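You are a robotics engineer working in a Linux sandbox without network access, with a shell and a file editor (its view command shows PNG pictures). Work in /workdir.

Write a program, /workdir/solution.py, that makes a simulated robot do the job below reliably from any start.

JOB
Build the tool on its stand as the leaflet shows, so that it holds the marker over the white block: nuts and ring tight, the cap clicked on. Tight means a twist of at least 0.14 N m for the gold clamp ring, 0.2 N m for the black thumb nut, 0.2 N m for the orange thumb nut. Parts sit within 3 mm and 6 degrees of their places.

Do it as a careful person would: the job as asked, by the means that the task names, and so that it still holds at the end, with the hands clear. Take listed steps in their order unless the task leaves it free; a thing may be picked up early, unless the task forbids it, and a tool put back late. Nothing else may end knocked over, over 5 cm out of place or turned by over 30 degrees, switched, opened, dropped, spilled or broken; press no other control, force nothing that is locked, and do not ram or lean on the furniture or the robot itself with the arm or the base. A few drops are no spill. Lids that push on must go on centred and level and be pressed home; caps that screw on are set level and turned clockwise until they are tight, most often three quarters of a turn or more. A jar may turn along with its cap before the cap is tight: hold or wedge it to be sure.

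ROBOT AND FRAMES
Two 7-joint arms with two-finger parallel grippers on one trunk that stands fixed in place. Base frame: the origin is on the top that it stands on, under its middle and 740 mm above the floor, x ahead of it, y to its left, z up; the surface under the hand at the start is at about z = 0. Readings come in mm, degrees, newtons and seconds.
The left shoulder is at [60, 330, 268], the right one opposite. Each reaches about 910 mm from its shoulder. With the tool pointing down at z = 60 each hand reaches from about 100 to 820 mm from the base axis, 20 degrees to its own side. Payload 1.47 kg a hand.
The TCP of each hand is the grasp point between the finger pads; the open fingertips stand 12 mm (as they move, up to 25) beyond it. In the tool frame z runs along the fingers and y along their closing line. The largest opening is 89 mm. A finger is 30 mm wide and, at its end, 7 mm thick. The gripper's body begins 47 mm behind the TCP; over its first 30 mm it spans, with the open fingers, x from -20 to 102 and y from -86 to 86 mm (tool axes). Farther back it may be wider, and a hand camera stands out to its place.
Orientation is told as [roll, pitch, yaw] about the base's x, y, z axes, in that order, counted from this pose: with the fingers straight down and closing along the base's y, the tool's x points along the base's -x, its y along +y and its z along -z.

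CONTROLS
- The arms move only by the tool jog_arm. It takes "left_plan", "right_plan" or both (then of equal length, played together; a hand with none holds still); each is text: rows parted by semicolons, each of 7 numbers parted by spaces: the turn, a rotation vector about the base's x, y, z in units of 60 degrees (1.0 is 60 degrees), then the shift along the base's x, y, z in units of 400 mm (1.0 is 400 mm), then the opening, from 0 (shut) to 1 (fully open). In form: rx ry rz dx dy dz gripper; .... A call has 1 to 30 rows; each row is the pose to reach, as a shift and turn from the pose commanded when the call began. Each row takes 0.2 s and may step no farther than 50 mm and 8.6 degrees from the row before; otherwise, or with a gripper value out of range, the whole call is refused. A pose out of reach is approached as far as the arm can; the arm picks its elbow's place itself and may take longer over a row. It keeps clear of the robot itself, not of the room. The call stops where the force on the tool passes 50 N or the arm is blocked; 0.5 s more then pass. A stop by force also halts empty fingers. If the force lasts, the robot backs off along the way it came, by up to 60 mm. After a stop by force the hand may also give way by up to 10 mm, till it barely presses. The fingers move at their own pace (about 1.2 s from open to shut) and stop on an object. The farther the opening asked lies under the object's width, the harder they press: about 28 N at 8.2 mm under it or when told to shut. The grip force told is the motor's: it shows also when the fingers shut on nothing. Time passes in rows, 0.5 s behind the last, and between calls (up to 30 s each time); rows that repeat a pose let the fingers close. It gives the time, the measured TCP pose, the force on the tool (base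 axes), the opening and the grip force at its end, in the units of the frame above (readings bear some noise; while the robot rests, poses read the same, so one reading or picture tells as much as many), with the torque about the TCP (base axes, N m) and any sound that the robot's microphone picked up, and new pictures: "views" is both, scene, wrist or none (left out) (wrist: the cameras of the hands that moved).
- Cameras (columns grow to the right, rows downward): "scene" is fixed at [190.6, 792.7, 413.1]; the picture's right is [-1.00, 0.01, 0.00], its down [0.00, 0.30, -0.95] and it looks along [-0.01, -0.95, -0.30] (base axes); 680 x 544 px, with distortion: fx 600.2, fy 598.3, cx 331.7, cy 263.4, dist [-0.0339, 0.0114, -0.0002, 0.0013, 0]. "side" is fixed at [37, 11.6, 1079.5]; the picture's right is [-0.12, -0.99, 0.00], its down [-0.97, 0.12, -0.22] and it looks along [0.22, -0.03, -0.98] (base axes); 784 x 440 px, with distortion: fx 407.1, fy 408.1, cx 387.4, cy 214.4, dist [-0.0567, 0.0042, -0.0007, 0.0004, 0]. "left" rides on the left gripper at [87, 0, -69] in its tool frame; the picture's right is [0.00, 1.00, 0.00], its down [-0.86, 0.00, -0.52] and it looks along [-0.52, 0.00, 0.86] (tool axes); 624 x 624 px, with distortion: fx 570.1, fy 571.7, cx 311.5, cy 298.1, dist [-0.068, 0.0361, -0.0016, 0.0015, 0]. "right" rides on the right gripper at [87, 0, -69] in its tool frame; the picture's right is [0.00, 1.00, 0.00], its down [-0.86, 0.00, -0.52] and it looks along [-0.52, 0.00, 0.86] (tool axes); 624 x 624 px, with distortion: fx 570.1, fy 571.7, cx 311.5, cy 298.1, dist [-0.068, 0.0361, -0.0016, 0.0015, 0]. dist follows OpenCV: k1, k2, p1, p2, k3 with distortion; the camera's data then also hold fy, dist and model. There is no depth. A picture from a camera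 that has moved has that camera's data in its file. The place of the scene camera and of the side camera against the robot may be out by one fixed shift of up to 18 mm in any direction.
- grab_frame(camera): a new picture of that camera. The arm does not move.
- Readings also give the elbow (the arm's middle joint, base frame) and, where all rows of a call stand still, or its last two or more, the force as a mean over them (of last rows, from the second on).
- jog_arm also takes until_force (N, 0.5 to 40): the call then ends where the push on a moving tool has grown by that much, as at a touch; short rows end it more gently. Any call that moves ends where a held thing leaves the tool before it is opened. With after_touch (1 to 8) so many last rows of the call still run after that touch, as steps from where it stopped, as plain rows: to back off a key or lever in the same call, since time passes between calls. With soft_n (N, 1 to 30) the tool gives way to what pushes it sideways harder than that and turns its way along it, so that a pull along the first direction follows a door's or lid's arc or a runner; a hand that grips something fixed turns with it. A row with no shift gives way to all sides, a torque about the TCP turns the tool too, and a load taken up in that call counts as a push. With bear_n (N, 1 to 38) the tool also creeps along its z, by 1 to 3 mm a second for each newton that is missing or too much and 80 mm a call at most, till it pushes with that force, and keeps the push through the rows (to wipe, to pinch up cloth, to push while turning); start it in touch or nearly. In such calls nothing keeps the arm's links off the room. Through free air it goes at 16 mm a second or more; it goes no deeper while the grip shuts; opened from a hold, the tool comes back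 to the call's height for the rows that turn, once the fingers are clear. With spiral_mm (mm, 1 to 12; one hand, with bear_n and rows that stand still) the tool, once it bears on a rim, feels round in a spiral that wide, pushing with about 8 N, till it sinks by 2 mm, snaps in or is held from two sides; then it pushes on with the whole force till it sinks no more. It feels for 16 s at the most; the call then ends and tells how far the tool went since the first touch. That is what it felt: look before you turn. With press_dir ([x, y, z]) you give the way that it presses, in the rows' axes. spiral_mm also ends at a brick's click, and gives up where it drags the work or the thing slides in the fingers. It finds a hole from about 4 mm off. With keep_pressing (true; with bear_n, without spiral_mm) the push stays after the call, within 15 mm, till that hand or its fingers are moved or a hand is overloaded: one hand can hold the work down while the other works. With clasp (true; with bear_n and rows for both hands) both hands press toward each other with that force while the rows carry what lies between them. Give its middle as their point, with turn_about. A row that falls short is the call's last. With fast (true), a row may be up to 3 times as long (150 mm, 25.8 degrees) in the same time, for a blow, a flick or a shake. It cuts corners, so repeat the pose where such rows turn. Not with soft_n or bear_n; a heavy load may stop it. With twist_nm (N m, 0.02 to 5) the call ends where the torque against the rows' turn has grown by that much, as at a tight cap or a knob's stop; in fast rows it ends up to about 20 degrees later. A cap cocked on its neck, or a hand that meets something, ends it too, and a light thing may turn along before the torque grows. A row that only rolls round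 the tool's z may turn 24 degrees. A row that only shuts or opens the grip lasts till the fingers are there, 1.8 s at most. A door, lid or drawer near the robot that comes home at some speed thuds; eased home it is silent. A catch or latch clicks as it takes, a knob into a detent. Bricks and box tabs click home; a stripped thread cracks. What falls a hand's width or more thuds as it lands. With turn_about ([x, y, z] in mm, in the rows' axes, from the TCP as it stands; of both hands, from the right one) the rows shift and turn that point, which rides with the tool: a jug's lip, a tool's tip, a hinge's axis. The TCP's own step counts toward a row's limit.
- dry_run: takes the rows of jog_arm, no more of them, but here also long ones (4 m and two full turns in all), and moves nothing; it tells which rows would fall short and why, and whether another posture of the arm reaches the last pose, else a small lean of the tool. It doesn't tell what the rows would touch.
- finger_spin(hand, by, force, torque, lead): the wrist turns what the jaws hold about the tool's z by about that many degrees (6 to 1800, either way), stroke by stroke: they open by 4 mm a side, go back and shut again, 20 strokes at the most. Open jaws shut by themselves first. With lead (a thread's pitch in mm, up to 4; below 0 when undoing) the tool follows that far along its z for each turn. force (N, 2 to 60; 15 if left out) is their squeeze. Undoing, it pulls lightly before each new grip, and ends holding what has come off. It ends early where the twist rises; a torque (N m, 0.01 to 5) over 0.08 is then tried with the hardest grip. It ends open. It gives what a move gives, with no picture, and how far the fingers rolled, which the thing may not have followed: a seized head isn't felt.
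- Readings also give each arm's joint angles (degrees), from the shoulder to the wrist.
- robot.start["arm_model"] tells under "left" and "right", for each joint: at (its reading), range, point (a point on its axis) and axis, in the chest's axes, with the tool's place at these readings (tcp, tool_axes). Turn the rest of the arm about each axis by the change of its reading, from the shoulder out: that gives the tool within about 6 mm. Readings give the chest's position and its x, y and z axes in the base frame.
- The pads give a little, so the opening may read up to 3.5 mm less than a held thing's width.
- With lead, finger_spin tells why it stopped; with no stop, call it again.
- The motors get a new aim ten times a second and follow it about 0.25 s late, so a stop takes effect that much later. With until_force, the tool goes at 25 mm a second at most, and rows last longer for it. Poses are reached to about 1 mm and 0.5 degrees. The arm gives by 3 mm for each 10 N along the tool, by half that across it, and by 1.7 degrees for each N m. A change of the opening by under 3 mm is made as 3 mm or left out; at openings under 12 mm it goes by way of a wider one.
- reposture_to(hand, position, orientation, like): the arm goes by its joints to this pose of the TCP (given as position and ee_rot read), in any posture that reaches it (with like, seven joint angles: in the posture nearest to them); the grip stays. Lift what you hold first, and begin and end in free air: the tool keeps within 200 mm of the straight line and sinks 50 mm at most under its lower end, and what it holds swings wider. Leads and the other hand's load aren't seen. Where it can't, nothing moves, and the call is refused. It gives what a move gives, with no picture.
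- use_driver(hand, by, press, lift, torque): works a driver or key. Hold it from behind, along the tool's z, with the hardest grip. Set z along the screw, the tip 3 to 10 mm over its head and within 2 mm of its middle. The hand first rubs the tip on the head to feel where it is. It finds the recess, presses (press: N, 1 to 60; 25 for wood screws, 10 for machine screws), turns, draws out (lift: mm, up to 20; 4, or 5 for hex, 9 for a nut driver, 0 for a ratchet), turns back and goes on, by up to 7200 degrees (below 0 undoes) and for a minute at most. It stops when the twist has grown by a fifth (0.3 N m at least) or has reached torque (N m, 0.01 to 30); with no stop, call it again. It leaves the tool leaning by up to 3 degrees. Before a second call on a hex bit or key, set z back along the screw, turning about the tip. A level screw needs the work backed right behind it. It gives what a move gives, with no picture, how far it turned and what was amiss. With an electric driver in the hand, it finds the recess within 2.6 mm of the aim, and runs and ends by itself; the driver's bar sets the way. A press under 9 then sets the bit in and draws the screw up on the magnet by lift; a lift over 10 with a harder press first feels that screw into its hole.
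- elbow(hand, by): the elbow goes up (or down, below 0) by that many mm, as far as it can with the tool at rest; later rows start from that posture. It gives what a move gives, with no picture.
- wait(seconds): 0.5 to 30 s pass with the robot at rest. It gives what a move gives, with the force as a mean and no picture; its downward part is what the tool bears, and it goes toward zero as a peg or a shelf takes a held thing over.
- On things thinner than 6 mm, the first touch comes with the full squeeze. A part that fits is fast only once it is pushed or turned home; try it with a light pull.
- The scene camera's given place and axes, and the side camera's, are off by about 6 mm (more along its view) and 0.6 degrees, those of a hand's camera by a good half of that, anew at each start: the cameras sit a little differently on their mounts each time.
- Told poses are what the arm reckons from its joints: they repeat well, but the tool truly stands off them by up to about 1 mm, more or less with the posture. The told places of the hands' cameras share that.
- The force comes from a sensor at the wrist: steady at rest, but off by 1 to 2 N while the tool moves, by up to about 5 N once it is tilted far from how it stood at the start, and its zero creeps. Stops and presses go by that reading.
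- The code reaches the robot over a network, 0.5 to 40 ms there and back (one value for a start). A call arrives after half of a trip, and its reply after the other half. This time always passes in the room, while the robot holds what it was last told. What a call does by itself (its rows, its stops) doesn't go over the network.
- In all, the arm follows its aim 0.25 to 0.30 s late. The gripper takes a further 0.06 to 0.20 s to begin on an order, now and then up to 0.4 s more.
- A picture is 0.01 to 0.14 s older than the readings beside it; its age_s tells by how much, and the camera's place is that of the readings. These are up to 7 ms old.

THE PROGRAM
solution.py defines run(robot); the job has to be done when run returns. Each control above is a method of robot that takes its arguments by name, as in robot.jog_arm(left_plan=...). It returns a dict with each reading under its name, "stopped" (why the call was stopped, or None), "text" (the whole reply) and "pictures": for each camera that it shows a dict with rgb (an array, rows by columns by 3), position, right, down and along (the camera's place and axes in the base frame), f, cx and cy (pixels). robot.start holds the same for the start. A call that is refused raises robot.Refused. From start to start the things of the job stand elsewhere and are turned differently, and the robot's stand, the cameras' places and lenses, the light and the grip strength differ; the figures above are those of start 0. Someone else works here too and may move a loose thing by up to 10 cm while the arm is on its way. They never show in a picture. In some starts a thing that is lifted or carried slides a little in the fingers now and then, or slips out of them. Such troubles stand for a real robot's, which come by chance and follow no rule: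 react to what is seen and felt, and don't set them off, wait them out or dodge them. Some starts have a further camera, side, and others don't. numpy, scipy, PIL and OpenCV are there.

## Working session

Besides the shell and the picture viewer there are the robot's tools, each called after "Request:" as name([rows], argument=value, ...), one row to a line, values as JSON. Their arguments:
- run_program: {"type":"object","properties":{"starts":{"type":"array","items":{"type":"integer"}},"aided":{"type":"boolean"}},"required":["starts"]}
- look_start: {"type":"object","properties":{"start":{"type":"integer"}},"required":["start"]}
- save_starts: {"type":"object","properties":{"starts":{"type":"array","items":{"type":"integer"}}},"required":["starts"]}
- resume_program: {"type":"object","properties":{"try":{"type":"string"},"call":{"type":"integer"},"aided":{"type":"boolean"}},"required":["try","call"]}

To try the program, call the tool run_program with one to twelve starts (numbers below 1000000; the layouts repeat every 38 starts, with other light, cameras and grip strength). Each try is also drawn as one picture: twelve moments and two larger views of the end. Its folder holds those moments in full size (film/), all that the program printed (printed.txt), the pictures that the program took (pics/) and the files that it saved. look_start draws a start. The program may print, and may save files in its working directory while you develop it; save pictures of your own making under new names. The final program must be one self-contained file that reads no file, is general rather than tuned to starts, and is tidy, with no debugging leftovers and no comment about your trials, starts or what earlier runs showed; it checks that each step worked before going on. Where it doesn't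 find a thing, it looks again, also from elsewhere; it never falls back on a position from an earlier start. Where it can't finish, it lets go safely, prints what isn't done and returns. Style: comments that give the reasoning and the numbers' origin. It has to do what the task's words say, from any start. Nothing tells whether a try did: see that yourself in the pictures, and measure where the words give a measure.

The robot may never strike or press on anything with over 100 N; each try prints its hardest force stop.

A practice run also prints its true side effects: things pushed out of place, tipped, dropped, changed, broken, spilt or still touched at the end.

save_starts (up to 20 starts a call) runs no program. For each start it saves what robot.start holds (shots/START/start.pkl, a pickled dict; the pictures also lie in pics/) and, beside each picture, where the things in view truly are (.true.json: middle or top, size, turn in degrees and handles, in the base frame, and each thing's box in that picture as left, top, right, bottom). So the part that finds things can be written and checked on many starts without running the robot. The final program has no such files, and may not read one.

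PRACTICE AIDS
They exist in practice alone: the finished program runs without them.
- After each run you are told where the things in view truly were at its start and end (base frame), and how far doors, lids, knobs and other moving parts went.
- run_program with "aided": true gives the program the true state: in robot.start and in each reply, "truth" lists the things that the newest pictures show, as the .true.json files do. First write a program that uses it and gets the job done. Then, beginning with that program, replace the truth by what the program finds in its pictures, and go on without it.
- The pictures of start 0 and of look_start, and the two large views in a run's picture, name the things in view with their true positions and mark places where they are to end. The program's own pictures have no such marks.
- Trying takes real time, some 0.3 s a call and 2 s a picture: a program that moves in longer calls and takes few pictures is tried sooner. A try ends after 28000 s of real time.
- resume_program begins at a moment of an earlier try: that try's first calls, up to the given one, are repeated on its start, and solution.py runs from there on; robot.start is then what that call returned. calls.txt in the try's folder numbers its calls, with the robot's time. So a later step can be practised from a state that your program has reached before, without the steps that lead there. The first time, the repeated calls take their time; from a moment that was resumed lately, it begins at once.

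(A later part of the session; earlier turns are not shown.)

```bash
cd /workdir; ls; wc -l src/*.py; ls runs | tail -5; cat dev/build.sh; cat dev/mk.py
```

```text
dev
pics
runs
shots
solution.py
src
src_v1
start0
view
   131 src/a_head.py
   359 src/b_shapes.py
   356 src/c_vision.py
   168 src/c_wander.py
   106 src/d_arm.py
   384 src/e_hand.py
   221 src/f_survey.py
   137 src/f_tfind.py
   225 src/g_plan.py
   366 src/h_job.py
   123 src/i_run.py
  2576 total
033_start24
033_start25
033_start26
033_start27
034_start19
#!/bin/bash
cd /workdir; cat src/[a-y]_*.py "$@" > solution.py; python -c "import ast;ast.parse(open('/workdir/solution.py').read())"; wc -l solution.py
"""mk.py runner [last] [state.pkl]"""
import sys,glob,base64,ast,pickle
src=''.join(open(f).read() for f in sorted(glob.glob('/workdir/src/[a-y]_*.py')))+open('/workdir/dev/hooks.py').read()
last=int(sys.argv[2]) if len(sys.argv)>2 else 99
st=base64.b64encode(open(sys.argv[3],'rb').read()).decode() if len(sys.argv)>3 else ''
if st: print('resume at call',pickle.load(open(sys.argv[3],'rb'))['n'])
src+=f'\nLAST={last}\nSTATE={st!r}\n'+open('/workdir/dev/'+sys.argv[1]).read()
ast.parse(src); open('/workdir/solution.py','w').write(src)
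```

```bash
cd /workdir; cat src/a_head.py src/d_arm.py
```

```text
"""Build the marker tool on its test stand, in the leaflet's order.

The hand cameras find every part by fitting a wire model of it to the edges in
their pictures. Each part is picked from above, measured again in the fingers,
set on its place with a watch on the force, and then checked in a picture.

Units are mm, degrees and newtons. A pose is a 4 x 4 matrix. The sizes of the
parts, the gripper and the furniture were measured in close hand-camera
pictures taken from several sides.
"""
import collections
import functools
import itertools

import cv2
import numpy as np
from numpy.linalg import inv as inverse
from scipy import fft
from scipy.spatial import ConvexHull, cKDTree
from scipy.spatial.transform import Rotation


class Trouble(Exception):
    """A move or a check went wrong; the step may be tried again."""


class Blocked(Trouble):
    """The arm could not go the chosen way; another way may do."""


# ---------------------------------------------------------------- geometry

def pose(x=0.0, y=0.0, z=0.0, yaw=0.0, pitch=0.0, roll=0.0):
    T = np.eye(4)
    T[:3, :3] = Rotation.from_euler("xyz", [roll, pitch, yaw], degrees=True).as_matrix()
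    T[:3, 3] = x, y, z
    return T


def carry(T, points):
    return np.asarray(points, float) @ T[:3, :3].T + T[:3, 3]


def shifted(T, x=0.0, y=0.0, z=0.0):
    """T moved along the base's axes."""
    out = T.copy()
    out[:3, 3] += x, y, z
    return out


def twisted(T, twist, centre):
    """T turned about a point by twist[3:] (a rotation vector in radians) and moved by twist[:3]."""
    step = np.eye(4)
    step[:3, :3] = Rotation.from_rotvec(twist[3:]).as_matrix()
    step[:3, 3] = centre - step[:3, :3] @ centre + twist[:3]
    return step @ T


def turned(T, yaw, centre):
    """T turned about the upright through a point."""
    return twisted(T, np.array([0, 0, 0, 0, 0, np.radians(yaw)]), np.asarray(centre, float))


def turn_between(A, B):
    """The rotation vector (degrees, base axes) that takes A's axes to B's."""
    return Rotation.from_matrix(B[:3, :3] @ A[:3, :3].T).as_rotvec(degrees=True)


def yaw_of(T):
    return np.degrees(np.arctan2(T[1, 0], T[0, 0]))


def tilt_of(T):
    return np.degrees(np.arccos(np.clip(T[2, 2], -1, 1)))


def alike(A, B, distance, angle):
    return norm(A[:3, 3] - B[:3, 3]) < distance and norm(turn_between(A, B)) < angle


def wrap(angle, period=360.0):
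    return (angle + period / 2) % period - period / 2


def norm(v):
    return np.linalg.norm(v, axis=-1)


def rectangle(x0, x1, y0, y1, z):
    return np.array([(x0, y0, z), (x1, y0, z), (x1, y1, z), (x0, y1, z)], float)


def hoop(r, z, count=16):
    a = np.arange(count) * 2 * np.pi / count
    return np.c_[r * np.cos(a), r * np.sin(a), np.full(count, z)]


def skin_of(corners, gap):
    """Points all over the convex hull of some corners, about a gap apart."""
    points = []
    for triangle in corners[ConvexHull(corners).simplices]:
        count = int(norm(triangle - np.roll(triangle, 1, 0)).max() / gap) + 1
        i, j = np.triu_indices(count + 1)
        points.append(np.c_[i, j - i, count - j] / count @ triangle)
    points = np.concatenate(points)
    return np.r_[corners, points[np.unique((points / gap).round(), axis=0, return_index=True)[1]]]


def faces_of(corners):
    """The planes (outward normal, offset) of the convex hull of some points."""
    return np.unique(ConvexHull(corners).equations.round(4), axis=0)


def blocked(solids, points, eye, slack=0.3):
    """Which points are hidden from the eye by convex solids, each shrunk by the slack."""
    hidden = np.zeros(len(points), bool)
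    for faces in solids:
        height = points @ faces[:, :3].T + faces[:, 3] + slack
        rate = (eye - points) @ faces[:, :3].T
        at = -height / np.where(rate == 0, 1e-9, rate)
        hidden |= np.where(rate >= 0, at, 1).min(1) > np.where(rate < 0, at, 0).max(1).clip(0)
    return hidden


DOWN = pose(pitch=180)      # the tool's axes with the fingers straight down


def tool_pose(point, yaw, pitch=0.0):
    """Fingers down at a point; yaw is the way the hand's camera faces."""
    return pose(*point, yaw=yaw, pitch=pitch) @ DOWN


# ---------------------------------------------------------------- arm kinematics

def turning(axis, angles):
    """Rotation matrices about one axis, for an array of angles in radians."""
    K = np.cross(np.eye(3), axis)
    angles = np.asarray(angles)[..., None, None]
    return np.eye(3) + np.sin(angles) * K + (1 - np.cos(angles)) * (K @ K)


def apply(matrices, vectors):
    return (matrices @ vectors[..., None])[..., 0]


def turn_onto(axis, p, q):
    """The angle about the axis that turns p toward q."""
    return np.arctan2((np.cross(axis, p) * q).sum(-1), (p * q).sum(-1) - (p @ axis) * (q @ axis))


def turns_giving(axis, p, q, product):
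    """The two angles about the axis at which p, once turned, has this dot product with q (nan if none)."""
    size = norm(np.cross(axis, p)) * norm(np.cross(axis, q))
    cosine = (product - (p @ axis) * (q @ axis)) / np.maximum(size, 1e-9)
    spread = np.arccos(np.where(np.abs(cosine) <= 1.001, np.clip(cosine, -1, 1), np.nan))
    return turn_onto(axis, p, q) + np.multiply.outer((-1, 1), spread)


class Arm:
    """One arm's joints, as robot.start["arm_model"] tells them."""

    def __init__(self, model, chest):
        self.at, self.limits = np.array(model["at"]), np.array(model["range"])
        self.axes = np.array(model["axis"]) @ chest[:3, :3].T
        self.axes /= norm(self.axes)[:, None]
        self.points = carry(chest, model["point"])
        home = np.eye(4)
        home[:3, :3] = Rotation.from_matrix(np.transpose(model["tool_axes"])).as_matrix()
        home[:3, 3] = model["tcp"]
        self.home = chest @ home
        self.shoulder, upper, elbow, wrist, _, flange = self.points[1:]
        knuckle = flange - 97 * self.home[:3, 2]
        # Balls round the links: the joint that each rides behind, its middle and its radius.
        housing = self.shoulder + 65 * self.axes[1] * self.axes[0, 2]
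        balls = ([(1, p, 55) for p in (housing, housing + 0.3 * (upper - self.shoulder))]
                 + [(2, p, 58) for p in np.linspace(self.shoulder, upper, 5)[1:]] + [(3, elbow, 75)]
                 + [(3, p, r) for p, r in zip(np.linspace(elbow, wrist, 7)[1:], (85, 75, 62, 55, 55, 58))]
                 + [(5, knuckle, 52), (5, flange, 45)])
        self.ball_joint, self.ball_middle, self.ball_radius = (np.array(column) for column in zip(*balls))

    def links(self, joints):
        """How each link has moved from the model's own posture, for an array of postures."""
        angles = np.radians(joints - self.at)
        moves, total = [], np.eye(4)
        for k in range(7):
            step = np.zeros(angles.shape[:-1] + (4, 4))
            step[..., :3, :3] = turning(self.axes[k], angles[..., k])
            step[..., :3, 3] = self.points[k] - step[..., :3, :3] @ self.points[k]
            step[..., 3, 3] = 1
            total = total @ step
            moves.append(total)
        return np.stack(moves, -3)

    def tool(self, joints):
        return self.links(joints)[..., 6, :, :] @ self.home

    def balls(self, joints):
        moves = self.links(joints)[..., self.ball_joint, :, :]
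        return apply(moves[..., :3, :3], self.ball_middle) + moves[..., :3, 3]

    def postures(self, T):
        """All postures that reach a tool pose, 2 degrees inside the limits.

        Joint 7 is stepped through, beginning where the arm lies in one upright
        plane. For each step the others follow in closed form, as the axes of
        joints 1 to 3 meet in the shoulder and those of 5 and 6 in the wrist.
        """
        a, shoulder, elbow, wrist = self.axes, self.shoulder, self.points[3], self.points[4]
        G = T @ inverse(self.home)
        outward = G[:3, :3].T @ ((T[:3, 3] - shoulder) * (1, 1, 0))
        t7 = np.pi / 2 - turn_onto(a[6], a[5], outward) + np.radians(np.arange(0, 360, 6.0))
        back = turning(a[6], -t7)
        R = G[:3, :3] @ back
        span = carry(G, back @ (wrist - self.points[6]) + self.points[6]) - shoulder
        forearm, upper = wrist - elbow, shoulder - elbow
        t4 = turns_giving(a[3], forearm, upper, (forearm @ forearm + upper @ upper - norm(span) ** 2) / 2)
        span4, span6 = forearm - turning(a[3], -t4) @ upper, apply(R.swapaxes(-1, -2), span)
        t6 = turns_giving(a[5], span6, a[4], span4 @ a[4])
        t5 = turn_onto(a[4], apply(turning(a[5], t6), span6), span4)
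        R3 = R @ (turning(a[3], t4) @ turning(a[4], t5) @ turning(a[5], t6)).swapaxes(-1, -2)
        t2 = turns_giving(a[1], a[2], a[0], R3 @ a[2] @ a[0])
        t1 = turn_onto(a[0], turning(a[1], t2) @ a[2], R3 @ a[2])
        rest = (turning(a[0], t1) @ turning(a[1], t2)).swapaxes(-1, -2) @ R3
        t3 = turn_onto(a[2], a[3], rest @ a[3])
        joints = np.degrees(np.stack(np.broadcast_arrays(t1, t2, t3, t4, t5, t6, t7), -1)).reshape(-1, 7) + self.at
        middle = self.limits.mean(1)
        joints = wrap(joints[~np.isnan(joints).any(1)] - middle) + middle
        return joints[self.slack(joints).min(1) > 2]

    def slack(self, joints):
        return np.minimum(joints - self.limits[:, 0], self.limits[:, 1] - joints)

    def strain(self, joints):
        """Near 0 for an easy posture: elbow up, arm in one plane, no joint near its end."""
        near_end = np.maximum(1 - self.slack(joints) / (20, 20, 20, 14, 20, 20, 25), 0) ** 2
        stretched = np.maximum(1 - (joints[..., 3] - 20) / 25, 0) ** 2     # the arm is straight at about 23 degrees
        return 4 * near_end.sum(-1) + 3 * stretched + ((joints[..., [2, 4]] / 50) ** 2).sum(-1)
```

```bash
cd /workdir; cat src/e_hand.py
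```

```text
# ---------------------------------------------------------------- clearance and moves

class Thing:
    """A part or a piece of furniture, at the pose where it was last seen. It moves along with its base."""

    def __init__(self, kind, T, base=None):
        self.kind, self.shape, self.pose, self.base = kind, SHAPES[kind], T, base
        self.placed = self.lost = False

    @property
    def middle(self):
        return carry(self.pose, self.shape.middle)


def ball_skin(count=160):
    z = np.linspace(-1, 1, count)
    angle = np.arange(count) * np.pi * (3 - np.sqrt(5))
    return np.c_[np.sqrt(1 - z * z) * np.cos(angle), np.sqrt(1 - z * z) * np.sin(angle), z]


def box_corners(boxes):
    return np.concatenate([list(itertools.product(*box.T)) for box in boxes])


def lowest(boxes, T):
    return carry(T, box_corners(boxes))[:, 2].min()


def box_gap(boxes, T, points):
    """How near the points come to boxes that are given in the frame T (up to 60 mm)."""
    local = carry(inverse(T), points)
    local = local[((local > boxes.min((0, 1)) - 60) & (local < boxes.max((0, 1)) + 60)).all(1)]
    outside = np.maximum(boxes[:, None, 0] - local, local - boxes[:, None, 1]).clip(0)
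    return float(np.sqrt((outside * outside).sum(-1).min(initial=3600)))


def swept(boxes, travel):
    """The room that the boxes take when the tool comes in along its z."""
    return boxes - np.array([(0, 0, travel), (0, 0, 0)])


def backed(T, distance):
    return T @ pose(z=-distance)


# The robot refuses a move that brings a hand within about 200 mm of the other arm's shoulder.
SHOULDER_ROOM = np.concatenate([hoop(165, z, 48) for z in range(230, 701, 20)])
COLUMN_SKIN = np.concatenate([hoop(60, z, 48) + (*column, 0) for column in COLUMNS for z in range(0, 320, 8)])


def column_cost(T, opening):
    """The robot keeps a gripper 70 mm, give or take 10, from a column's axis."""
    if norm(T[:2, 3] - COLUMNS).min() > 290:
        return 0.0
    gap = box_gap(hand_boxes(opening), T, COLUMN_SKIN)
    return 10 * max(1 - gap / 25, 0) ** 2 if gap > 0 else np.inf


class Surroundings:
    """All that one arm must keep clear of, as points: the things, and the other arm.

    A plan for later moves leaves that arm out, as it will have made way by then. For a part
    that lies on something, that top is the floor, and what is lower doesn't count.
    """

    def __init__(self, hand, skip=(), later=False, floor=0.0):
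        self.hand, self.floor, other = hand, floor, hand.other
        clouds = [carry(t.pose, t.shape.skin) for t in hand.cell.known(without=[hand.load, *skip])]
        clouds.append(SHOULDER_ROOM + other.arm.shoulder * (1, 1, 0))
        if not later:
            clouds += [middle + r * ball_skin() for middle, r in zip(other.arm.balls(other.joints), other.arm.ball_radius)]
            clouds.append(carry(other.pose, box_corners(hand_boxes(other.width))))
        points = np.concatenate(clouds)
        self.points, self.tree = points[points[:, 2] > floor + 1], cKDTree(points, balanced_tree=False)

    def gap(self, boxes, T):
        return box_gap(boxes, T, self.points)

    def arm_gap(self, joints):
        """The room round the links from the elbow on; the upper arm only sweeps over its own column."""
        arm = self.hand.arm
        balls = arm.balls(joints)[..., 5:, :]
        distance = np.minimum(self.tree.query(balls, distance_upper_bound=150)[0], balls[..., 2])
        return (distance - arm.ball_radius[5:]).min(-1)

    def tool_gap(self, T, opening):
        """The room round the gripper and its load, the table included."""
        return min(self.hand.lowest_point(T, opening), *(self.gap(*solid) for solid in self.hand.bulk(T, opening)))

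    def posture(self, poses, opening=FULL_OPENING):
        """The easiest posture at the first pose from which the arm can pass through the rest, and its cost."""
        arm, later, total = self.hand.arm, None, None
        for T in poses[::-1]:
            joints = arm.postures(T)
            joints = joints[np.argsort(arm.strain(joints))[:30]]
            if not len(joints):
                return np.inf, None
            gap = self.arm_gap(joints)
            cost = (arm.strain(joints) + np.where(gap > 5, (1 - gap / 50).clip(0) * 3, np.inf)) / len(poses)
            if later is not None:
                change = np.abs(joints[:, None] - later)
                cost += (total + (change[..., [0, 2, 4]].max(-1) / 30) ** 2
                         + np.where(change.max(-1) > 110, np.inf, 0)).min(1)
            later, total = joints, cost
        return float(total.min()) + max(column_cost(T, opening) for T in poses), later[total.argmin()]


def between(A, B, count):
    """Poses on the straight way from A to B, in count steps."""
    twist = np.r_[B[:3, 3] - A[:3, 3], np.radians(turn_between(A, B))]
    return [twisted(A, twist * k / count, A[:3, 3]) for k in range(1, count + 1)]


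GIVE = 0.5              # how far a push leaves the tool behind its aim, in mm for each newton
OVER_PARTS = 114.0      # the hands cross the bench above the tallest loose part, the body (108 mm)


class Hand:
    """One arm with its gripper and camera."""

    def __init__(self, cell, side):
        self.cell, self.side = cell, side
        chest = pose(*cell.readings["chest position"])
        chest[:3, :3] = np.transpose(cell.readings["chest axes"])
        self.arm = Arm(cell.readings["arm_model"][side], chest)
        self.mount = np.eye(4)
        self.aim = self.pose            # the pose last commanded, from which rows count
        self.opening = FULL_OPENING     # as last asked; 0 when it grips
        self.load = self.hold = None    # what it holds, and that thing's pose in the tool frame
        self.seen = self.held = None    # that pose as the camera shows it, and the opening read on gripping
        self.pick = None                # how and where it was taken
        self.way_out = None             # in a tight place: the direction out, and how far along it the free air begins
        self.failures = []              # tool poses at which something went wrong

    def reading(self, name):
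        return np.array(self.cell.readings[f"{self.side}_{name}"], float)

    @property
    def other(self):
        return self.cell.hands[self is self.cell.hands[0]]

    @property
    def pose(self):
        return pose(*self.reading("position"), *self.reading("ee_rot")[::-1]) @ DOWN

    @property
    def joints(self):
        return self.reading("joint angles")

    @property
    def width(self):
        return float(self.reading("grip_width"))

    def bulk(self, T, opening):
        """The boxes round the gripper and its load at the tool pose T, each set with its frame."""
        return [(hand_boxes(opening), T)] + ([(self.load.shape.bounds, T @ self.hold)] if self.load else [])

    def lowest_point(self, T, opening):
        return min(lowest(*solid) for solid in self.bulk(T, opening))

    def distrust(self, T):
        """The extra cost of a pose like those that failed before."""
        return 3 * sum(alike(T, failure, 25, 25) for failure in self.failures)

    def look(self):
        picture = self.cell.call("grab_frame", camera=self.side)["pictures"][self.side]
        return View(picture, self, self.width)

    def plan(self, rows):
        """jog_arm's text for (pose, opening) rows."""
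        numbers = [np.r_[turn_between(self.aim, T) / 60, (T[:3, 3] - self.aim[:3, 3]) / 400, min(opening / FULL_OPENING, 1)]
                   for T, opening in rows]
        return {f"{self.side}_plan": "; ".join(" ".join(f"{n:.6f}" for n in row) for row in numbers)}

    def act(self, control, aim=None, **arguments):
        """Call a control that moves this hand. Friction leaves it up to 0.7 mm off its aim; if it
        is farther off, or was stopped, or finds its own way, the robot has taken a new aim where it is."""
        reply = self.cell.call(control, **arguments)
        kept = (aim is not None and not reply["stopped"] and norm(aim[:3, 3] - self.pose[:3, 3]) < 1.5 + 0.4 * norm(self.reading("force"))
                and norm(turn_between(aim, self.pose)) < 1.5)
        self.aim = aim if kept else shifted(self.pose, z=-GIVE * self.reading("force")[2] * ("bear_n" in arguments))
        if self.load and ("left the tool" in str(reply["stopped"]) or self.width < self.held - 3.5):
            thing, self.load = self.load, None
            thing.pose, thing.lost = self.pose @ self.hold, True
            raise Trouble(f"the {thing.kind} slipped out of the fingers")
        return reply

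    def jog(self, rows, **options):
        """Play (pose, opening) rows. Returns why they were stopped, or None."""
        aim = None if "bear_n" in options else rows[-1][0]
        self.opening = rows[-1][1]
        return self.act("jog_arm", aim, views="none", **self.plan(rows), **options)["stopped"]

    def rows(self, stops, step):
        """Poses on the straight ways from stop to stop; a row may turn by 8.6 degrees at most."""
        poses = [self.aim]
        for T in stops:
            count = max(norm(T[:3, 3] - poses[-1][:3, 3]) / step, norm(turn_between(poses[-1], T)) / 8)
            poses += between(poses[-1], T, int(np.clip(np.ceil(count), 1, 28)))
        return poses[1:]

    def move(self, T, step=40.0, within=5.0):
        """Go straight to T through free air, and get within so many mm of it."""
        stopped = self.jog([(P, self.opening) for P in self.rows([T], step) + [T]])
        if stopped or norm(self.pose[:3, 3] - T[:3, 3]) > within:
            raise Blocked(f"the {self.side} hand did not get through: {stopped or 'out of reach'}")

    def enter(self, outward):
        """Note the way out, before going from here into a tight place."""
        self.way_out = np.array(outward), np.dot(outward, self.aim[:3, 3])

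    def leave(self, farther=0.0):
        """Go back out; it does no harm if the arm falls a little short."""
        outward, level = self.way_out
        self.move(shifted(self.aim, *outward * max(level + farther - outward @ self.aim[:3, 3], 0)), 25, np.inf)
        self.way_out = None

    def feel(self, stops, force, step=4.0):
        """Go through the stops until the push has grown by the force. Returns whether it touched."""
        return bool(self.jog([(P, self.opening) for P in self.rows(stops, step)], until_force=force))

    def set_fingers(self, opening):
        self.jog([(self.aim, opening)] * 2)

    def bear(self, force, rows=3, **options):
        """Creep down until the tool pushes with the force."""
        self.jog([(self.aim, self.opening)] * rows, bear_n=force, press_dir=[0, 0, -1], **options)

    def roll(self, angle, pace, **options):
        """Turn about the tool's axis, clockwise from above, by so many degrees a row."""
        count = int(np.ceil(abs(angle) / pace))
        return self.jog([(self.aim @ pose(yaw=angle * k / count), self.opening) for k in range(1, count + 1)], **options)

    def exit(self, T, joints, level, around, opening):
        """A straight way from T up to a level, and a little aside if that gives more room or reach.

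        Returns the pose and the posture at its end, or None.
        """
        best, least = (-np.inf, None), min(around.tool_gap(T, opening), 10) - 1
        for aside in np.r_[[(0, 0, 0)], hoop(60, 0, 8), hoop(130, 0, 8), hoop(220, 0, 8)]:
            P = shifted(T, *aside[:2], max(level - T[2, 3], 0))
            if norm(P[:3, 3] - T[:3, 3]) < 3:
                P, posture = T, joints
            else:
                postures = self.arm.postures(P)
                postures = postures[np.abs(postures - joints).max(1) < 60]
                if not len(postures):
                    continue
                posture = postures[(norm(postures - joints) / 30 + self.arm.strain(postures)).argmin()]
            strained = max(self.arm.strain(posture) - self.arm.strain(joints), 0)
            merit = min(around.tool_gap(P, opening), 25) - norm(aside) / 15 - 4 * strained
            if merit > best[0] and all(around.tool_gap(Q, opening) >= least for Q in between(T, P, 8)):
                best = merit, (P, posture)
            if best[0] > 21:
                break
        return best[1]

    def route(self, T, joints, around, floor, opening):
        """The lowest clear way to T: up, across by the joints, and down. Returns the ends and the postures across."""
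        arm = self.arm

        def clear(a, b):
            """A move by the joints may stray a little from the straight joint path, so it gets 20 mm of room."""
            path = np.linspace(a, b, int(np.abs(b - a).max() / 4) + 2)
            if around.arm_gap(path).min() < 5:
                return False
            poses = arm.tool(path)
            least = max(min(20, *(around.tool_gap(poses[k], opening) - 2 for k in (0, -1))), 7)
            return all(around.tool_gap(P, opening) > least for P in poses)

        floor = max(min(self.pose[2, 3], T[2, 3]), floor)
        if norm(T[:2, 3] - self.pose[:2, 3]) > 20 or norm(turn_between(self.pose, T)) > 20:
            floor = max(floor, *(P[2, 3] - self.lowest_point(P, opening) + OVER_PARTS for P in (self.pose, T)))
        for detour, level in itertools.product((False, True), np.arange(floor, floor + 420, 40)):
            ends = self.exit(self.pose, self.joints, level, around, opening), self.exit(T, joints, level, around, opening)
            if None in ends:
                continue
            (up, over), stops = zip(*ends)
            if detour:      # by way of an easy posture, 350 mm out from the shoulder
                toward = np.radians(np.mean([stop[0] + stop[2] for stop in stops]) * arm.axes[0, 2])
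                spot = arm.shoulder[:2] + 350 * np.array([np.cos(toward), np.sin(toward)])
                easy = around.posture([tool_pose((*spot, max(level, 380)), np.degrees(toward) + 180)])[1]
                stops = stops[0], easy, stops[1]
            if stops[1] is not None and all(clear(a, b) for a, b in zip(stops, stops[1:])):
                return up, stops, over
        raise Trouble(f"no clear way for the {self.side} hand")

    def reposture(self, T, joints):
        angles = Rotation.from_matrix((T @ DOWN)[:3, :3]).as_euler("xyz", degrees=True)
        reply = self.act("reposture_to", T, hand=self.side, position=T[:3, 3].tolist(),
                         orientation=angles.tolist(), like=joints.tolist())
        if reply["stopped"]:
            raise Blocked(f"the {self.side} arm was stopped: {reply['stopped']}")

    def travel(self, T, joints=None, floor=0.0, opening=None):
        """Go to a pose in free air, in the given posture or else the easiest, crossing no lower than the floor."""
        around = Surroundings(self)
        joints = around.posture([T])[1] if joints is None else joints
        if joints is None:
            raise Trouble(f"out of the {self.side} hand's reach")
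        if opening is not None and opening < self.opening - 1:
            self.set_fingers(opening)
        # reposture_to wants the tool near the straight line, so a wide swing goes in legs of so many degrees.
        for leg in (70, 35, 20):
            up, stops, over = self.route(T, joints, around, floor, max(self.width, opening or 0))
            legs = [q for a, b in zip(stops, stops[1:])
                    for q in np.linspace(a, b, int(np.abs(b - a)[:6].max() / leg) + 2)[1:]]
            try:
                if norm(up[:3, 3] - self.pose[:3, 3]) > 1:
                    self.move(up)
                if opening is not None and opening > self.opening + 1:
                    self.set_fingers(opening)
                for q in legs[:-1]:
                    self.reposture(self.arm.tool(q), q)
                self.reposture(over, legs[-1])
                if over is not T:
                    self.move(T)
                return
            except Blocked as why:
                print(f"{why}; trying a higher way")
                floor = up[2, 3] + 40
        raise Trouble(f"the {self.side} hand can't get there")


class Cell:
    """The robot, its latest readings, and what is known of the bench."""

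    def __init__(self, robot):
        self.robot, self.readings = robot, robot.start
        self.hands = [Hand(self, side) for side in ("left", "right")]
        self.things = [Thing("trunk", pose())]
        self.sounds = []

    def call(self, control, **arguments):
        try:
            reply = getattr(self.robot, control)(**arguments)
        except self.robot.Refused as why:
            raise Blocked(f"{control} was refused: {why}") from why
        self.readings = reply if "left_position" in reply else self.readings
        self.sounds.append(str(reply.get("heard", "")))
        return reply

    def all_of(self, kind):
        return [thing for thing in self.things if thing.kind == kind]

    @property
    def stand(self):
        return next(iter(self.all_of("stand")), None)

    def known(self, without=()):
        return [thing for thing in self.things if not thing.lost and thing not in without]

    def solids(self, without=()):
        """The things that may hide others in a picture, as (shape, pose) pairs."""
        return [(t.shape, t.pose) for t in self.known(without) if t.kind != "walls"]

    def move(self, thing, T):
        """Note a thing's new pose, and that of all that rides on it."""
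        for rider in self.things:
            if rider.base is thing:
                self.move(rider, T @ inverse(thing.pose) @ rider.pose)
        thing.pose = T

    def on_bench(self, points):
        """The bench reaches 650 mm to each side of the stand; until that is found, the middle is searched."""
        x, y = self.stand.pose[:2, 3] if self.stand else (100, 0)
        return (np.abs(points[:, 1] - y) < (630 if self.stand else 400)) & (points[:, 0] < x + 380) & (points[:, 0] > -60)

    def make_way(self, hand, floor=0.0):
        """Park the other hand high up, out on its own side."""
        other = hand.other
        side = np.sign(other.arm.shoulder[1])
        if other.pose[2, 3] > 430 and side * other.pose[1, 3] > 480:
            return
        around = Surroundings(other)
        for azimuth in (85, 70, 55, 40):
            spot = other.arm.shoulder[:2] + carry(pose(yaw=side * azimuth), (270, 0, 0))[:2]
            T = tool_pose((*spot, 460), side * (azimuth + 110))
            cost, joints = around.posture([T])
            if cost < 1 and around.tool_gap(T, FULL_OPENING) > 45:
                other.travel(T, joints, floor)
                return
        raise Trouble(f"no room to park the {other.side} hand")
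```

```bash
cd /workdir; cat src/g_plan.py src/i_run.py
```

```text
# ---------------------------------------------------------------- choosing grips

# The plain ways to hold a standing part: where along it, the fingertips' height over its
# base, the hand's yaws in its frame, its width between the pads, and a cost.
Grip = collections.namedtuple("Grip", "x tips yaws width cost", defaults=[0.0])
ACROSS, SQUARE, ANY = (0, 180), (0, 90, 180, 270), tuple(range(0, 360, 15))
GRIPS = {"mount": [Grip(0, 2.5, ANY, 55.6)],
         "block": [Grip(x, 12, ACROSS, 54, abs(x) / 50) for x in (0, -14, 14)],
         "post": [Grip(0, 48, SQUARE, 24.9)],
         "body": [Grip(18, 22, (0,), 17.7)],            # the strut, over the middle of its mass
         "black nut": [Grip(0, 7, (0,), 25.8)],
         "orange nut": [Grip(0, 6, (0,), 25.8)],
         "ring": [Grip(0, 2.5, (0,), 27.5)],
         # high, so that the palm stays over the rods and the stud; the second way hides the work from the camera
         "carriage": [Grip(-21, 18, (0,), 47.7), Grip(-21, 18, (180,), 47.7, 1.5)],
         "plate": [Grip(0, 3, ACROSS, 48), Grip(0, 3, (90, 270), 44)],
         "rod": [Grip(x, 70, (0,), 6) for x in (-7, 7)],            # off the pads' middle, to clear the column
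         "spring": [Grip(x, 18, (0,), 10.4) for x in (-6, 6)],
         "marker": [Grip(0, 72, (0,), 12.2)],
         "cap": [Grip(0, 24, ACROSS, 15.4)]}            # beside its clip
# More ways, which only do for moving a part out of a tight spot.
SPARE_GRIPS = {"block": [Grip(0, 22, (90, 270), 78.8, 2)],                  # by its sloping ends
               "carriage": [Grip(0, 10, (90, 270), 72.8, 1)],
               "body": [Grip(18, 22, (180,), 17.7), Grip(COLUMN_STUD, 73, (90, 270), 13.7, 2)],
               **{kind: [GRIPS[kind][0]._replace(x=x, cost=1) for x in (-8, 8)] for kind in DISCS}}
# A part that has fallen over is pinched at a slant, somewhere on this stretch of its axis.
WAISTS = {"post": (0, 75), "rod": (3, 92), "spring": (0, 34), "marker": (15, 121), "cap": (0, 47),
          "black nut": (5, 14.3), "orange nut": (5, 14.3), "ring": (0.5, 14.5)}

APPROACH = 115.0    # from this far back the camera has the part near the middle of its picture
RELEASE = 8.0       # the fingers let go by 4 mm a side
VIEW_GAP = 40.0     # with this much air under it, a held part doesn't hide its place from the camera
EASY = 5.5          # a plan that costs more has a joint near its end or a finger close to something
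RELAY = 4.0         # the cost of putting a part down and taking it up anew

# A way to take a part. start is the part's pose, hold its pose in the tool frame, and pitch the tool's
# slant against its axis (above 0 the camera rises). With grazing, the fingertips go down to the floor.
Pick = collections.namedtuple("Pick", "cost start hold width pitch grazing hand opening", defaults=(False, None, None))


def hold_of(grip, yaw, pitch=0.0):
    """The part's pose in the tool frame. A leaning pad keeps its low corner at the fingertips' height, near the part's middle."""
    tips = tool_pose((grip.x, 0, grip.tips + 15.5 * abs(np.sin(np.radians(pitch)))), yaw, pitch)
    return inverse(tips @ pose(x=6 * np.sign(pitch), z=-fingertip(grip.width)))


def floor_under(shape, T):
    return max(carry(T, shape.skin)[:, 2].min(), 0)


def plain_grips(kind, start, grips, pitches):
    """Groups of picks; those of a group differ only in the side from which a round part is taken."""
    for grip, pitch in itertools.product(grips, pitches):
        for yaw in grip.yaws:
            yield [Pick(grip.cost + abs(pitch) / 10 + (kind == "cap" and spin != 0), start @ pose(yaw=spin),
                        hold_of(grip, yaw, pitch), grip.width, pitch) for spin in (ANY if kind in ROUND else (0,))]


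def pinches(kind, start, pitches):
    """Groups of picks across a fallen part's axis, with the tool at most 62 degrees off the upright.

    The pads reach 12 mm past the axis, or 5, or down to 1 mm over the floor; a post's flat faces
    also give a hold short of the axis. The longer the stretch between the pads (the bite),
    the less the part can swivel.
    """
    width, (low, high), floor = GRIPS[kind][0].width, WAISTS[kind], floor_under(SHAPES[kind], start)
    pads, tip, axis = hand_boxes(width)[:2], fingertip(width), np.outer(np.arange(low, high, 0.5), (0, 0, 1))
    depths, flat = ((12, 5, -3), 9) if kind == "post" else ((12, 5), 0)
    ends = [start, start @ pose(z=low + high, pitch=180)] if kind in EITHER_END else [start]
    starts = [end @ pose(yaw=spin) for end in ends for spin in range(0, 360, 90 if kind == "post" else 30)]
    overhang = 8 / (high - low)     # where only an end is free, the pads' sides take its last 7 mm
    for pitch, share in itertools.product(pitches, (0.5,) if kind in DISCS else (-overhang, 0.2, 0.5, 0.8, 1 + overhang)):
        slant, group = tool_pose((0, 0, low + share * (high - low)), 0, pitch), []
        for at in starts:
            _, askew, upward = (at @ slant)[2, :3]
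            for deepest in depths if upward < -0.47 and abs(askew) < 0.6 else ():
                options = []
                for x in (0, -5, 5, -10, 10):
                    T = at @ slant @ pose(x=x, z=-tip)
                    room = (lowest(pads, T) - floor - 1) / -upward
                    hold = inverse(backed(T, -min(room, deepest))) @ at
                    across, _, along = carry(hold, axis).T
                    bite = ((np.abs(across) < 14.5) & (along < tip + flat - 1) & (along > tip - 40)).sum() / 2
                    cost = (4 * (1 + upward) + 2 * abs(askew) + (20 - min(bite, 20)) / 10 + abs(share - 0.5)
                            + abs(x) / 50 + (12 - deepest) / 7)
                    options += [Pick(cost, at, hold, width, pitch, room < deepest)] * bool(bite >= 4.5)
                group += options[:1] + sorted(options[1:], key=lambda pick: pick.cost)[:1]
        yield group


def crowding(gap):
    """The cost of passing this close to something; 3 mm is what the errors of sight and arm may take."""
    return np.inf if gap < 1.5 else 4 * (1 - min(gap, 20) / 20) ** 2 + 6 * (gap < 3)


def room_cost(around, shape, start, hold, opening):
    """The cost of the tight places when the tool comes in along its z to a part, and leaves with it."""
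    T, boxes = start @ inverse(hold), hand_boxes(opening)
    if (lowest(boxes[:2], T) < around.floor + 0.5 or lowest(boxes[4:], T) < around.floor + 4
            or box_gap(swept(boxes, APPROACH), inverse(hold), shape.skin) < 2):
        return np.inf
    return crowding(min(around.gap(swept(boxes, APPROACH), T), around.gap(shape.bounds, backed(T, 0.7 * APPROACH) @ hold)))


def way_in(around, T, opening):
    """The cost and the posture for coming in to a tool pose along its z."""
    return around.posture([backed(T, APPROACH), T], opening)


def picks(hand, thing, start, seating):
    """The best pick of each group that this hand can make, cheapest first.

    For seating the part at once, a screw must be held along its axis, and the camera must stay high enough
    to see the place. What stands in the rack has to be drawn out along its axis.
    """
    kind = thing.kind
    if tilt_of(start) < 25 and (seating or start is thing.pose and thing.base):
        groups = plain_grips(kind, start, GRIPS[kind], [0])
    elif tilt_of(start) < 25:
        groups = plain_grips(kind, start, GRIPS[kind] + SPARE_GRIPS.get(kind, []), range(-45, 46, 15))
    elif kind in WAISTS and not (seating and kind in DISCS):
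        groups = pinches(kind, start, range(-15, 91, 15) if seating else range(-165, 181, 15))
    else:
        return []
    around = Surroundings(hand, [thing], later=True, floor=floor_under(thing.shape, start))
    found, strains = [], {}
    for group in groups:
        best = Pick(np.inf, None, None, None, None)
        for pick, (spare, penalty) in itertools.product(sorted(group, key=lambda pick: pick.cost), ((16, 0), (9, 1), (5, 3))):
            T = pick.start @ inverse(pick.hold)
            way, cost = T[:3, :3].round(3).tobytes(), pick.cost + penalty + hand.distrust(T)
            if cost + strains.get(way, 0) < best.cost and pick.width + spare < FULL_OPENING:
                cost += room_cost(around, thing.shape, pick.start, pick.hold, pick.width + spare)
                if cost < best.cost and way not in strains:
                    strains[way] = way_in(around, T, pick.width + spare)[0]
                if cost + strains.get(way, 0) < best.cost:
                    best = pick._replace(cost=cost + strains[way], hand=hand, opening=pick.width + spare)
        found += [best] * bool(best.hand)
    return sorted(found, key=lambda pick: pick.cost)


def best_seat(around, step, hold, opening):
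    """The cheapest of the step's yaws for a part held like this, as (cost, yaw, posture above the place)."""
    options, boxes = [(np.inf, None, None)], hand_boxes(opening)
    for yaw in step.yaws:
        seat = step.seat(yaw)
        T = shifted(seat, z=step.fall) @ inverse(hold)
        stops = [T] + [turned(T, swing, seat[:3, 3]) for swing in ((30, -30) if step.torque else ())]
        gap = min(lowest(boxes, T), *(around.gap(boxes, P) for P in stops + [shifted(T, z=step.entry / 2)]))
        # A place is known closely, so less room will do. The leaflet has the cap's clip at yaw 0.
        cost = crowding(gap + 2) / 2 + around.hand.distrust(T) + (step.kind == "cap") * abs(wrap(yaw)) / 90
        if gap > 1 and cost < min(option[0] for option in options):
            strain, joints = around.posture([shifted(T, z=step.entry + VIEW_GAP)] + stops, opening)
            options.append((cost + strain, yaw, joints))
    return min(options, key=lambda option: option[0])


def free_spots(pick, thing):
    """Poses on the table in which this pick can leave the part.

    Upright is best; a disc rights itself from 15 degrees. Else the part is laid on its side.
    """
    hand, shape, kind = pick.hand, thing.shape, thing.kind
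    around = Surroundings(hand, [thing], later=True)
    x0, y0 = hand.cell.stand.pose[:2, 3]
    spots = np.array([(x, y) for x in np.arange(180, x0 + 240, 20) for y in y0 + np.arange(-420, 421, 20)])
    room = cKDTree(around.points[around.points[:, 2] < 220, :2]).query(spots)[0] - shape.radius
    # Best is a spot with room round it, near the stand, and about 420 mm from this shoulder.
    cost = room.clip(max=90) / -25 + norm(spots - (x0, y0)) / 300 + np.abs(norm(spots - hand.arm.shoulder[:2]) - 420) / 150
    chosen = []
    for spot in spots[room > 10][np.argsort(cost[room > 10])]:
        if len(chosen) < 8 and all(norm(spot - other) > 70 for other in chosen):
            chosen.append(spot)
    for tilt in [0] * (kind not in ("rod", "marker")) + [-15, 15] * (kind in DISCS) + [-90, 90] * (kind in WAISTS):
        rest = centred(shape, pose(pitch=tilt), np.zeros(3))
        rest = shifted(rest, z=-carry(rest, shape.skin)[:, 2].min())
        fall = max(1 - lowest(hand_boxes(pick.opening)[:2], rest @ inverse(pick.hold)), 0)
        if abs(pick.pitch + tilt) > 62 or fall > (13 if kind in DISCS else 6 if tilt else 1):
            continue
        for spot in chosen:
            options = []
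            for T in (pose(*spot, 0, yaw) @ rest for yaw in range(0, 360, 30)):
                cost = room_cost(around, shape, shifted(T, z=fall), pick.hold, pick.opening)
                options.append((cost + way_in(around, T @ inverse(pick.hold), pick.opening)[0] if cost < EASY else cost, T))
            easiest = sorted(options, key=lambda option: option[0])[:1 if kind in ROUND and not tilt else 3]
            yield from (T for cost, T in easiest if cost < EASY)


def come_to_rest(shape, T):
    """The pose of a part that is let go on the table a little off the upright."""
    return pose(*(carry(T, shape.middle)[:2] - shape.middle[:2]), 0, yaw_of(T)) if 1 < tilt_of(T) < 25 and not shape.middle[:2].any() else T


def plan(cell, step, starts, relays=2):
    """The best way to begin a step with one of the (thing, pose) starts, as (cost, thing, pick, spot).

    With a spot, the part is first moved there: away from its neighbours, to the other hand, or to turn it over.
    """
    best = np.inf, None, None, None
    for (thing, start), hand in itertools.product(starts, cell.hands):
        around = Surroundings(hand, [thing], later=True)
        for pick in picks(hand, thing, start, seating=True):
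            cost = pick.cost + abs(pick.pitch) / 60
            if cost < best[0]:
                cost += best_seat(around, step, pick.hold, pick.width + RELEASE)[0]
                best = min(best, (cost, thing, pick, None), key=lambda option: option[0])
    if best[0] < EASY or not relays:
        return best
    options = sorted(((thing, pick) for (thing, start), hand in itertools.product(starts, cell.hands)
                      for pick in picks(hand, thing, start, seating=False)), key=lambda option: option[1].cost)
    for further in range(relays):
        tried = []
        for thing, pick in options[:24]:
            for spot in free_spots(pick, thing) if pick.cost + RELAY * (further + 1) < best[0] else ():
                rest = come_to_rest(thing.shape, spot)
                if not any(alike(rest, other, 15, 10) for other in tried):
                    tried.append(rest)
                    onward = plan(cell, step, [(thing, rest)], further)[0]
                    best = min(best, (pick.cost + RELAY + onward, thing, pick, spot), key=lambda option: option[0])
                    # The longer the search has gone on, the less choosy it is.
                    if best[0] < pick.cost + (RELAY + 3) * (further + 1) + len(tried) / 3:
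                        return best
    return best


# ---------------------------------------------------------------- the job

class Step:
    """One part's place: a point and some yaws in the frame of the part that an earlier step has put on.

    rims are the heights over the seat at which the part may catch on its way down, and narrows
    those with under 0.7 mm of play. It is let go at the height rest, from where it is screwed
    or pressed home; or it falls the last bit.
    """

    def __init__(self, kind, base, place, yaws, rims, narrows=(), rest=0.0, fall=0.0, torque=0.0, presses=()):
        self.kind, self.base, self.place, self.yaws = kind, base, place, yaws
        self.rims, self.narrows, self.entry = rims, narrows, max([*rims, *narrows])
        self.rest, self.fall, self.torque, self.presses = rest, fall, torque, presses
        self.thing = None       # the part, once it is on
        self.tried = None       # the hand and its pose at the last try
        self.turned = 0.0       # how far a nut has been run down
        self.begun = 0          # how many replies had come before this step
        self.truing = None      # the step whose part is to be trued up after this one

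    def seat(self, yaw):
        return self.base.thing.pose @ pose(*self.place, yaw)

    def note(self, thing, yaw):
        """The part is on its place."""
        thing.pose, thing.base = self.seat(0 if thing.kind in ROUND else yaw), self.base.thing
        thing.placed, thing.lost, self.thing = True, False, thing

    def undo(self):
        """The part is not on its place after all."""
        self.thing.placed, self.thing.lost, self.thing.base = False, True, None
        self.thing, self.turned = None, 0.0


def leaflet(stand):
    """The steps in the leaflet's order. The heights follow from the parts' sizes and the depths of their holes."""
    base = Step("stand", None, None, None, [0])
    base.thing = stand
    body = Step("body", base, (BODY_AT, 0, PLATE_TOP + 75), (0,), [20])
    nuts = [Step("black nut", base, (x, 0, 100.8), ANY, [6.2], rest=6.2, torque=0.2) for x in STUDS]
    nuts[0].truing = body
    carriage = Step("carriage", body, (CARRIAGE_AT, 0, 23.8), (0,), [75])
    marker = Step("marker", carriage, (HOLDER, 0, -29), ANY, [65], [28], presses=[6])
    rod_places = [(ROD_HOLE[0], side * ROD_HOLE[1]) for side in (-1, 1)]
    return [Step("mount", base, (PEG, 0, PLATE_TOP), ACROSS, [6]),
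            Step("block", base, (PEG, 0, PLATE_TOP + 24.3), (0,), [9.5]),
            *(Step("post", base, (x, 0, PLATE_TOP), SQUARE, [STUD_TOP - PLATE_TOP]) for x in STUDS),
            body,
            *nuts,
            *(Step("rod", body, (*place, 4), ANY, [20], presses=[8]) for place in rod_places),
            carriage,
            *(Step("spring", body, (*place, 53.5), ANY, [45], fall=10) for place in rod_places),
            Step("plate", body, (COLUMN_STUD + 11, 0, 88.8), (0,), [19.2, 10]),
            Step("orange nut", body, (COLUMN_STUD, 0, 100.7), ANY, [6.6], rest=6.6, torque=0.2),
            marker,
            Step("ring", carriage, (HOLDER, 0, 30), ANY, [56], [32, 5.5], rest=2.5, torque=0.14),
            Step("cap", marker, (0, 0, 99.5), ANY, [], [22], rest=4, presses=[20, 27, 34])]


def recover(cell):
    """After trouble: get out of any tight place, and put a load back where it was taken."""
    for hand in cell.hands:
        for _ in range(3):
            try:
                if hand.way_out and hand.load:
                    hand.leave()
                elif hand.way_out:
                    let_go(hand, max(hand.opening, hand.width + RELEASE * (hand.opening == 0)))
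                if hand.load:
                    set_down(hand, hand.pick.start)
                break
            except Trouble as why:
                print(why)


def do_step(cell, step):
    """Put a part on and make it fast. A part may slip or be moved at any time, so the step gets ten tries."""
    step.begun = len(cell.sounds)
    for hand in cell.hands:
        hand.failures.clear()
    for _ in range(10):
        for thing in cell.things:
            if thing.lost and not stayed(cell, step, thing):
                find(cell, thing)
        step.tried = None
        try:
            if not step.thing:
                install(fetch(cell, step), step)
            if step.torque:
                tighten(cell, step)
            if step.presses:
                press_home(cell, step)
            elif step.tried:
                check(cell, step)
            if step.truing:
                true_up(cell, step.truing)
            return
        except Trouble as why:
            print(why)
            if step.tried and "slipped" not in str(why):
                step.tried[0].failures.append(step.tried[1])
            recover(cell)
    raise Trouble(f"the {step.kind} could not be put on")


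def run(robot):
    cell, left = Cell(robot), None
    try:
        Survey(cell).run()
        left = leaflet(cell.stand)
        while left:
            do_step(cell, left[0])
            left.pop(0)
        print("The tool is built.")
    except Trouble as why:
        print(f"Giving up, as {why}. Not done:", ", ".join(step.kind for step in left) if left else "all")
    for hand in cell.hands:
        try:
            cell.make_way(hand)
        except Trouble as why:
            print(why)
```

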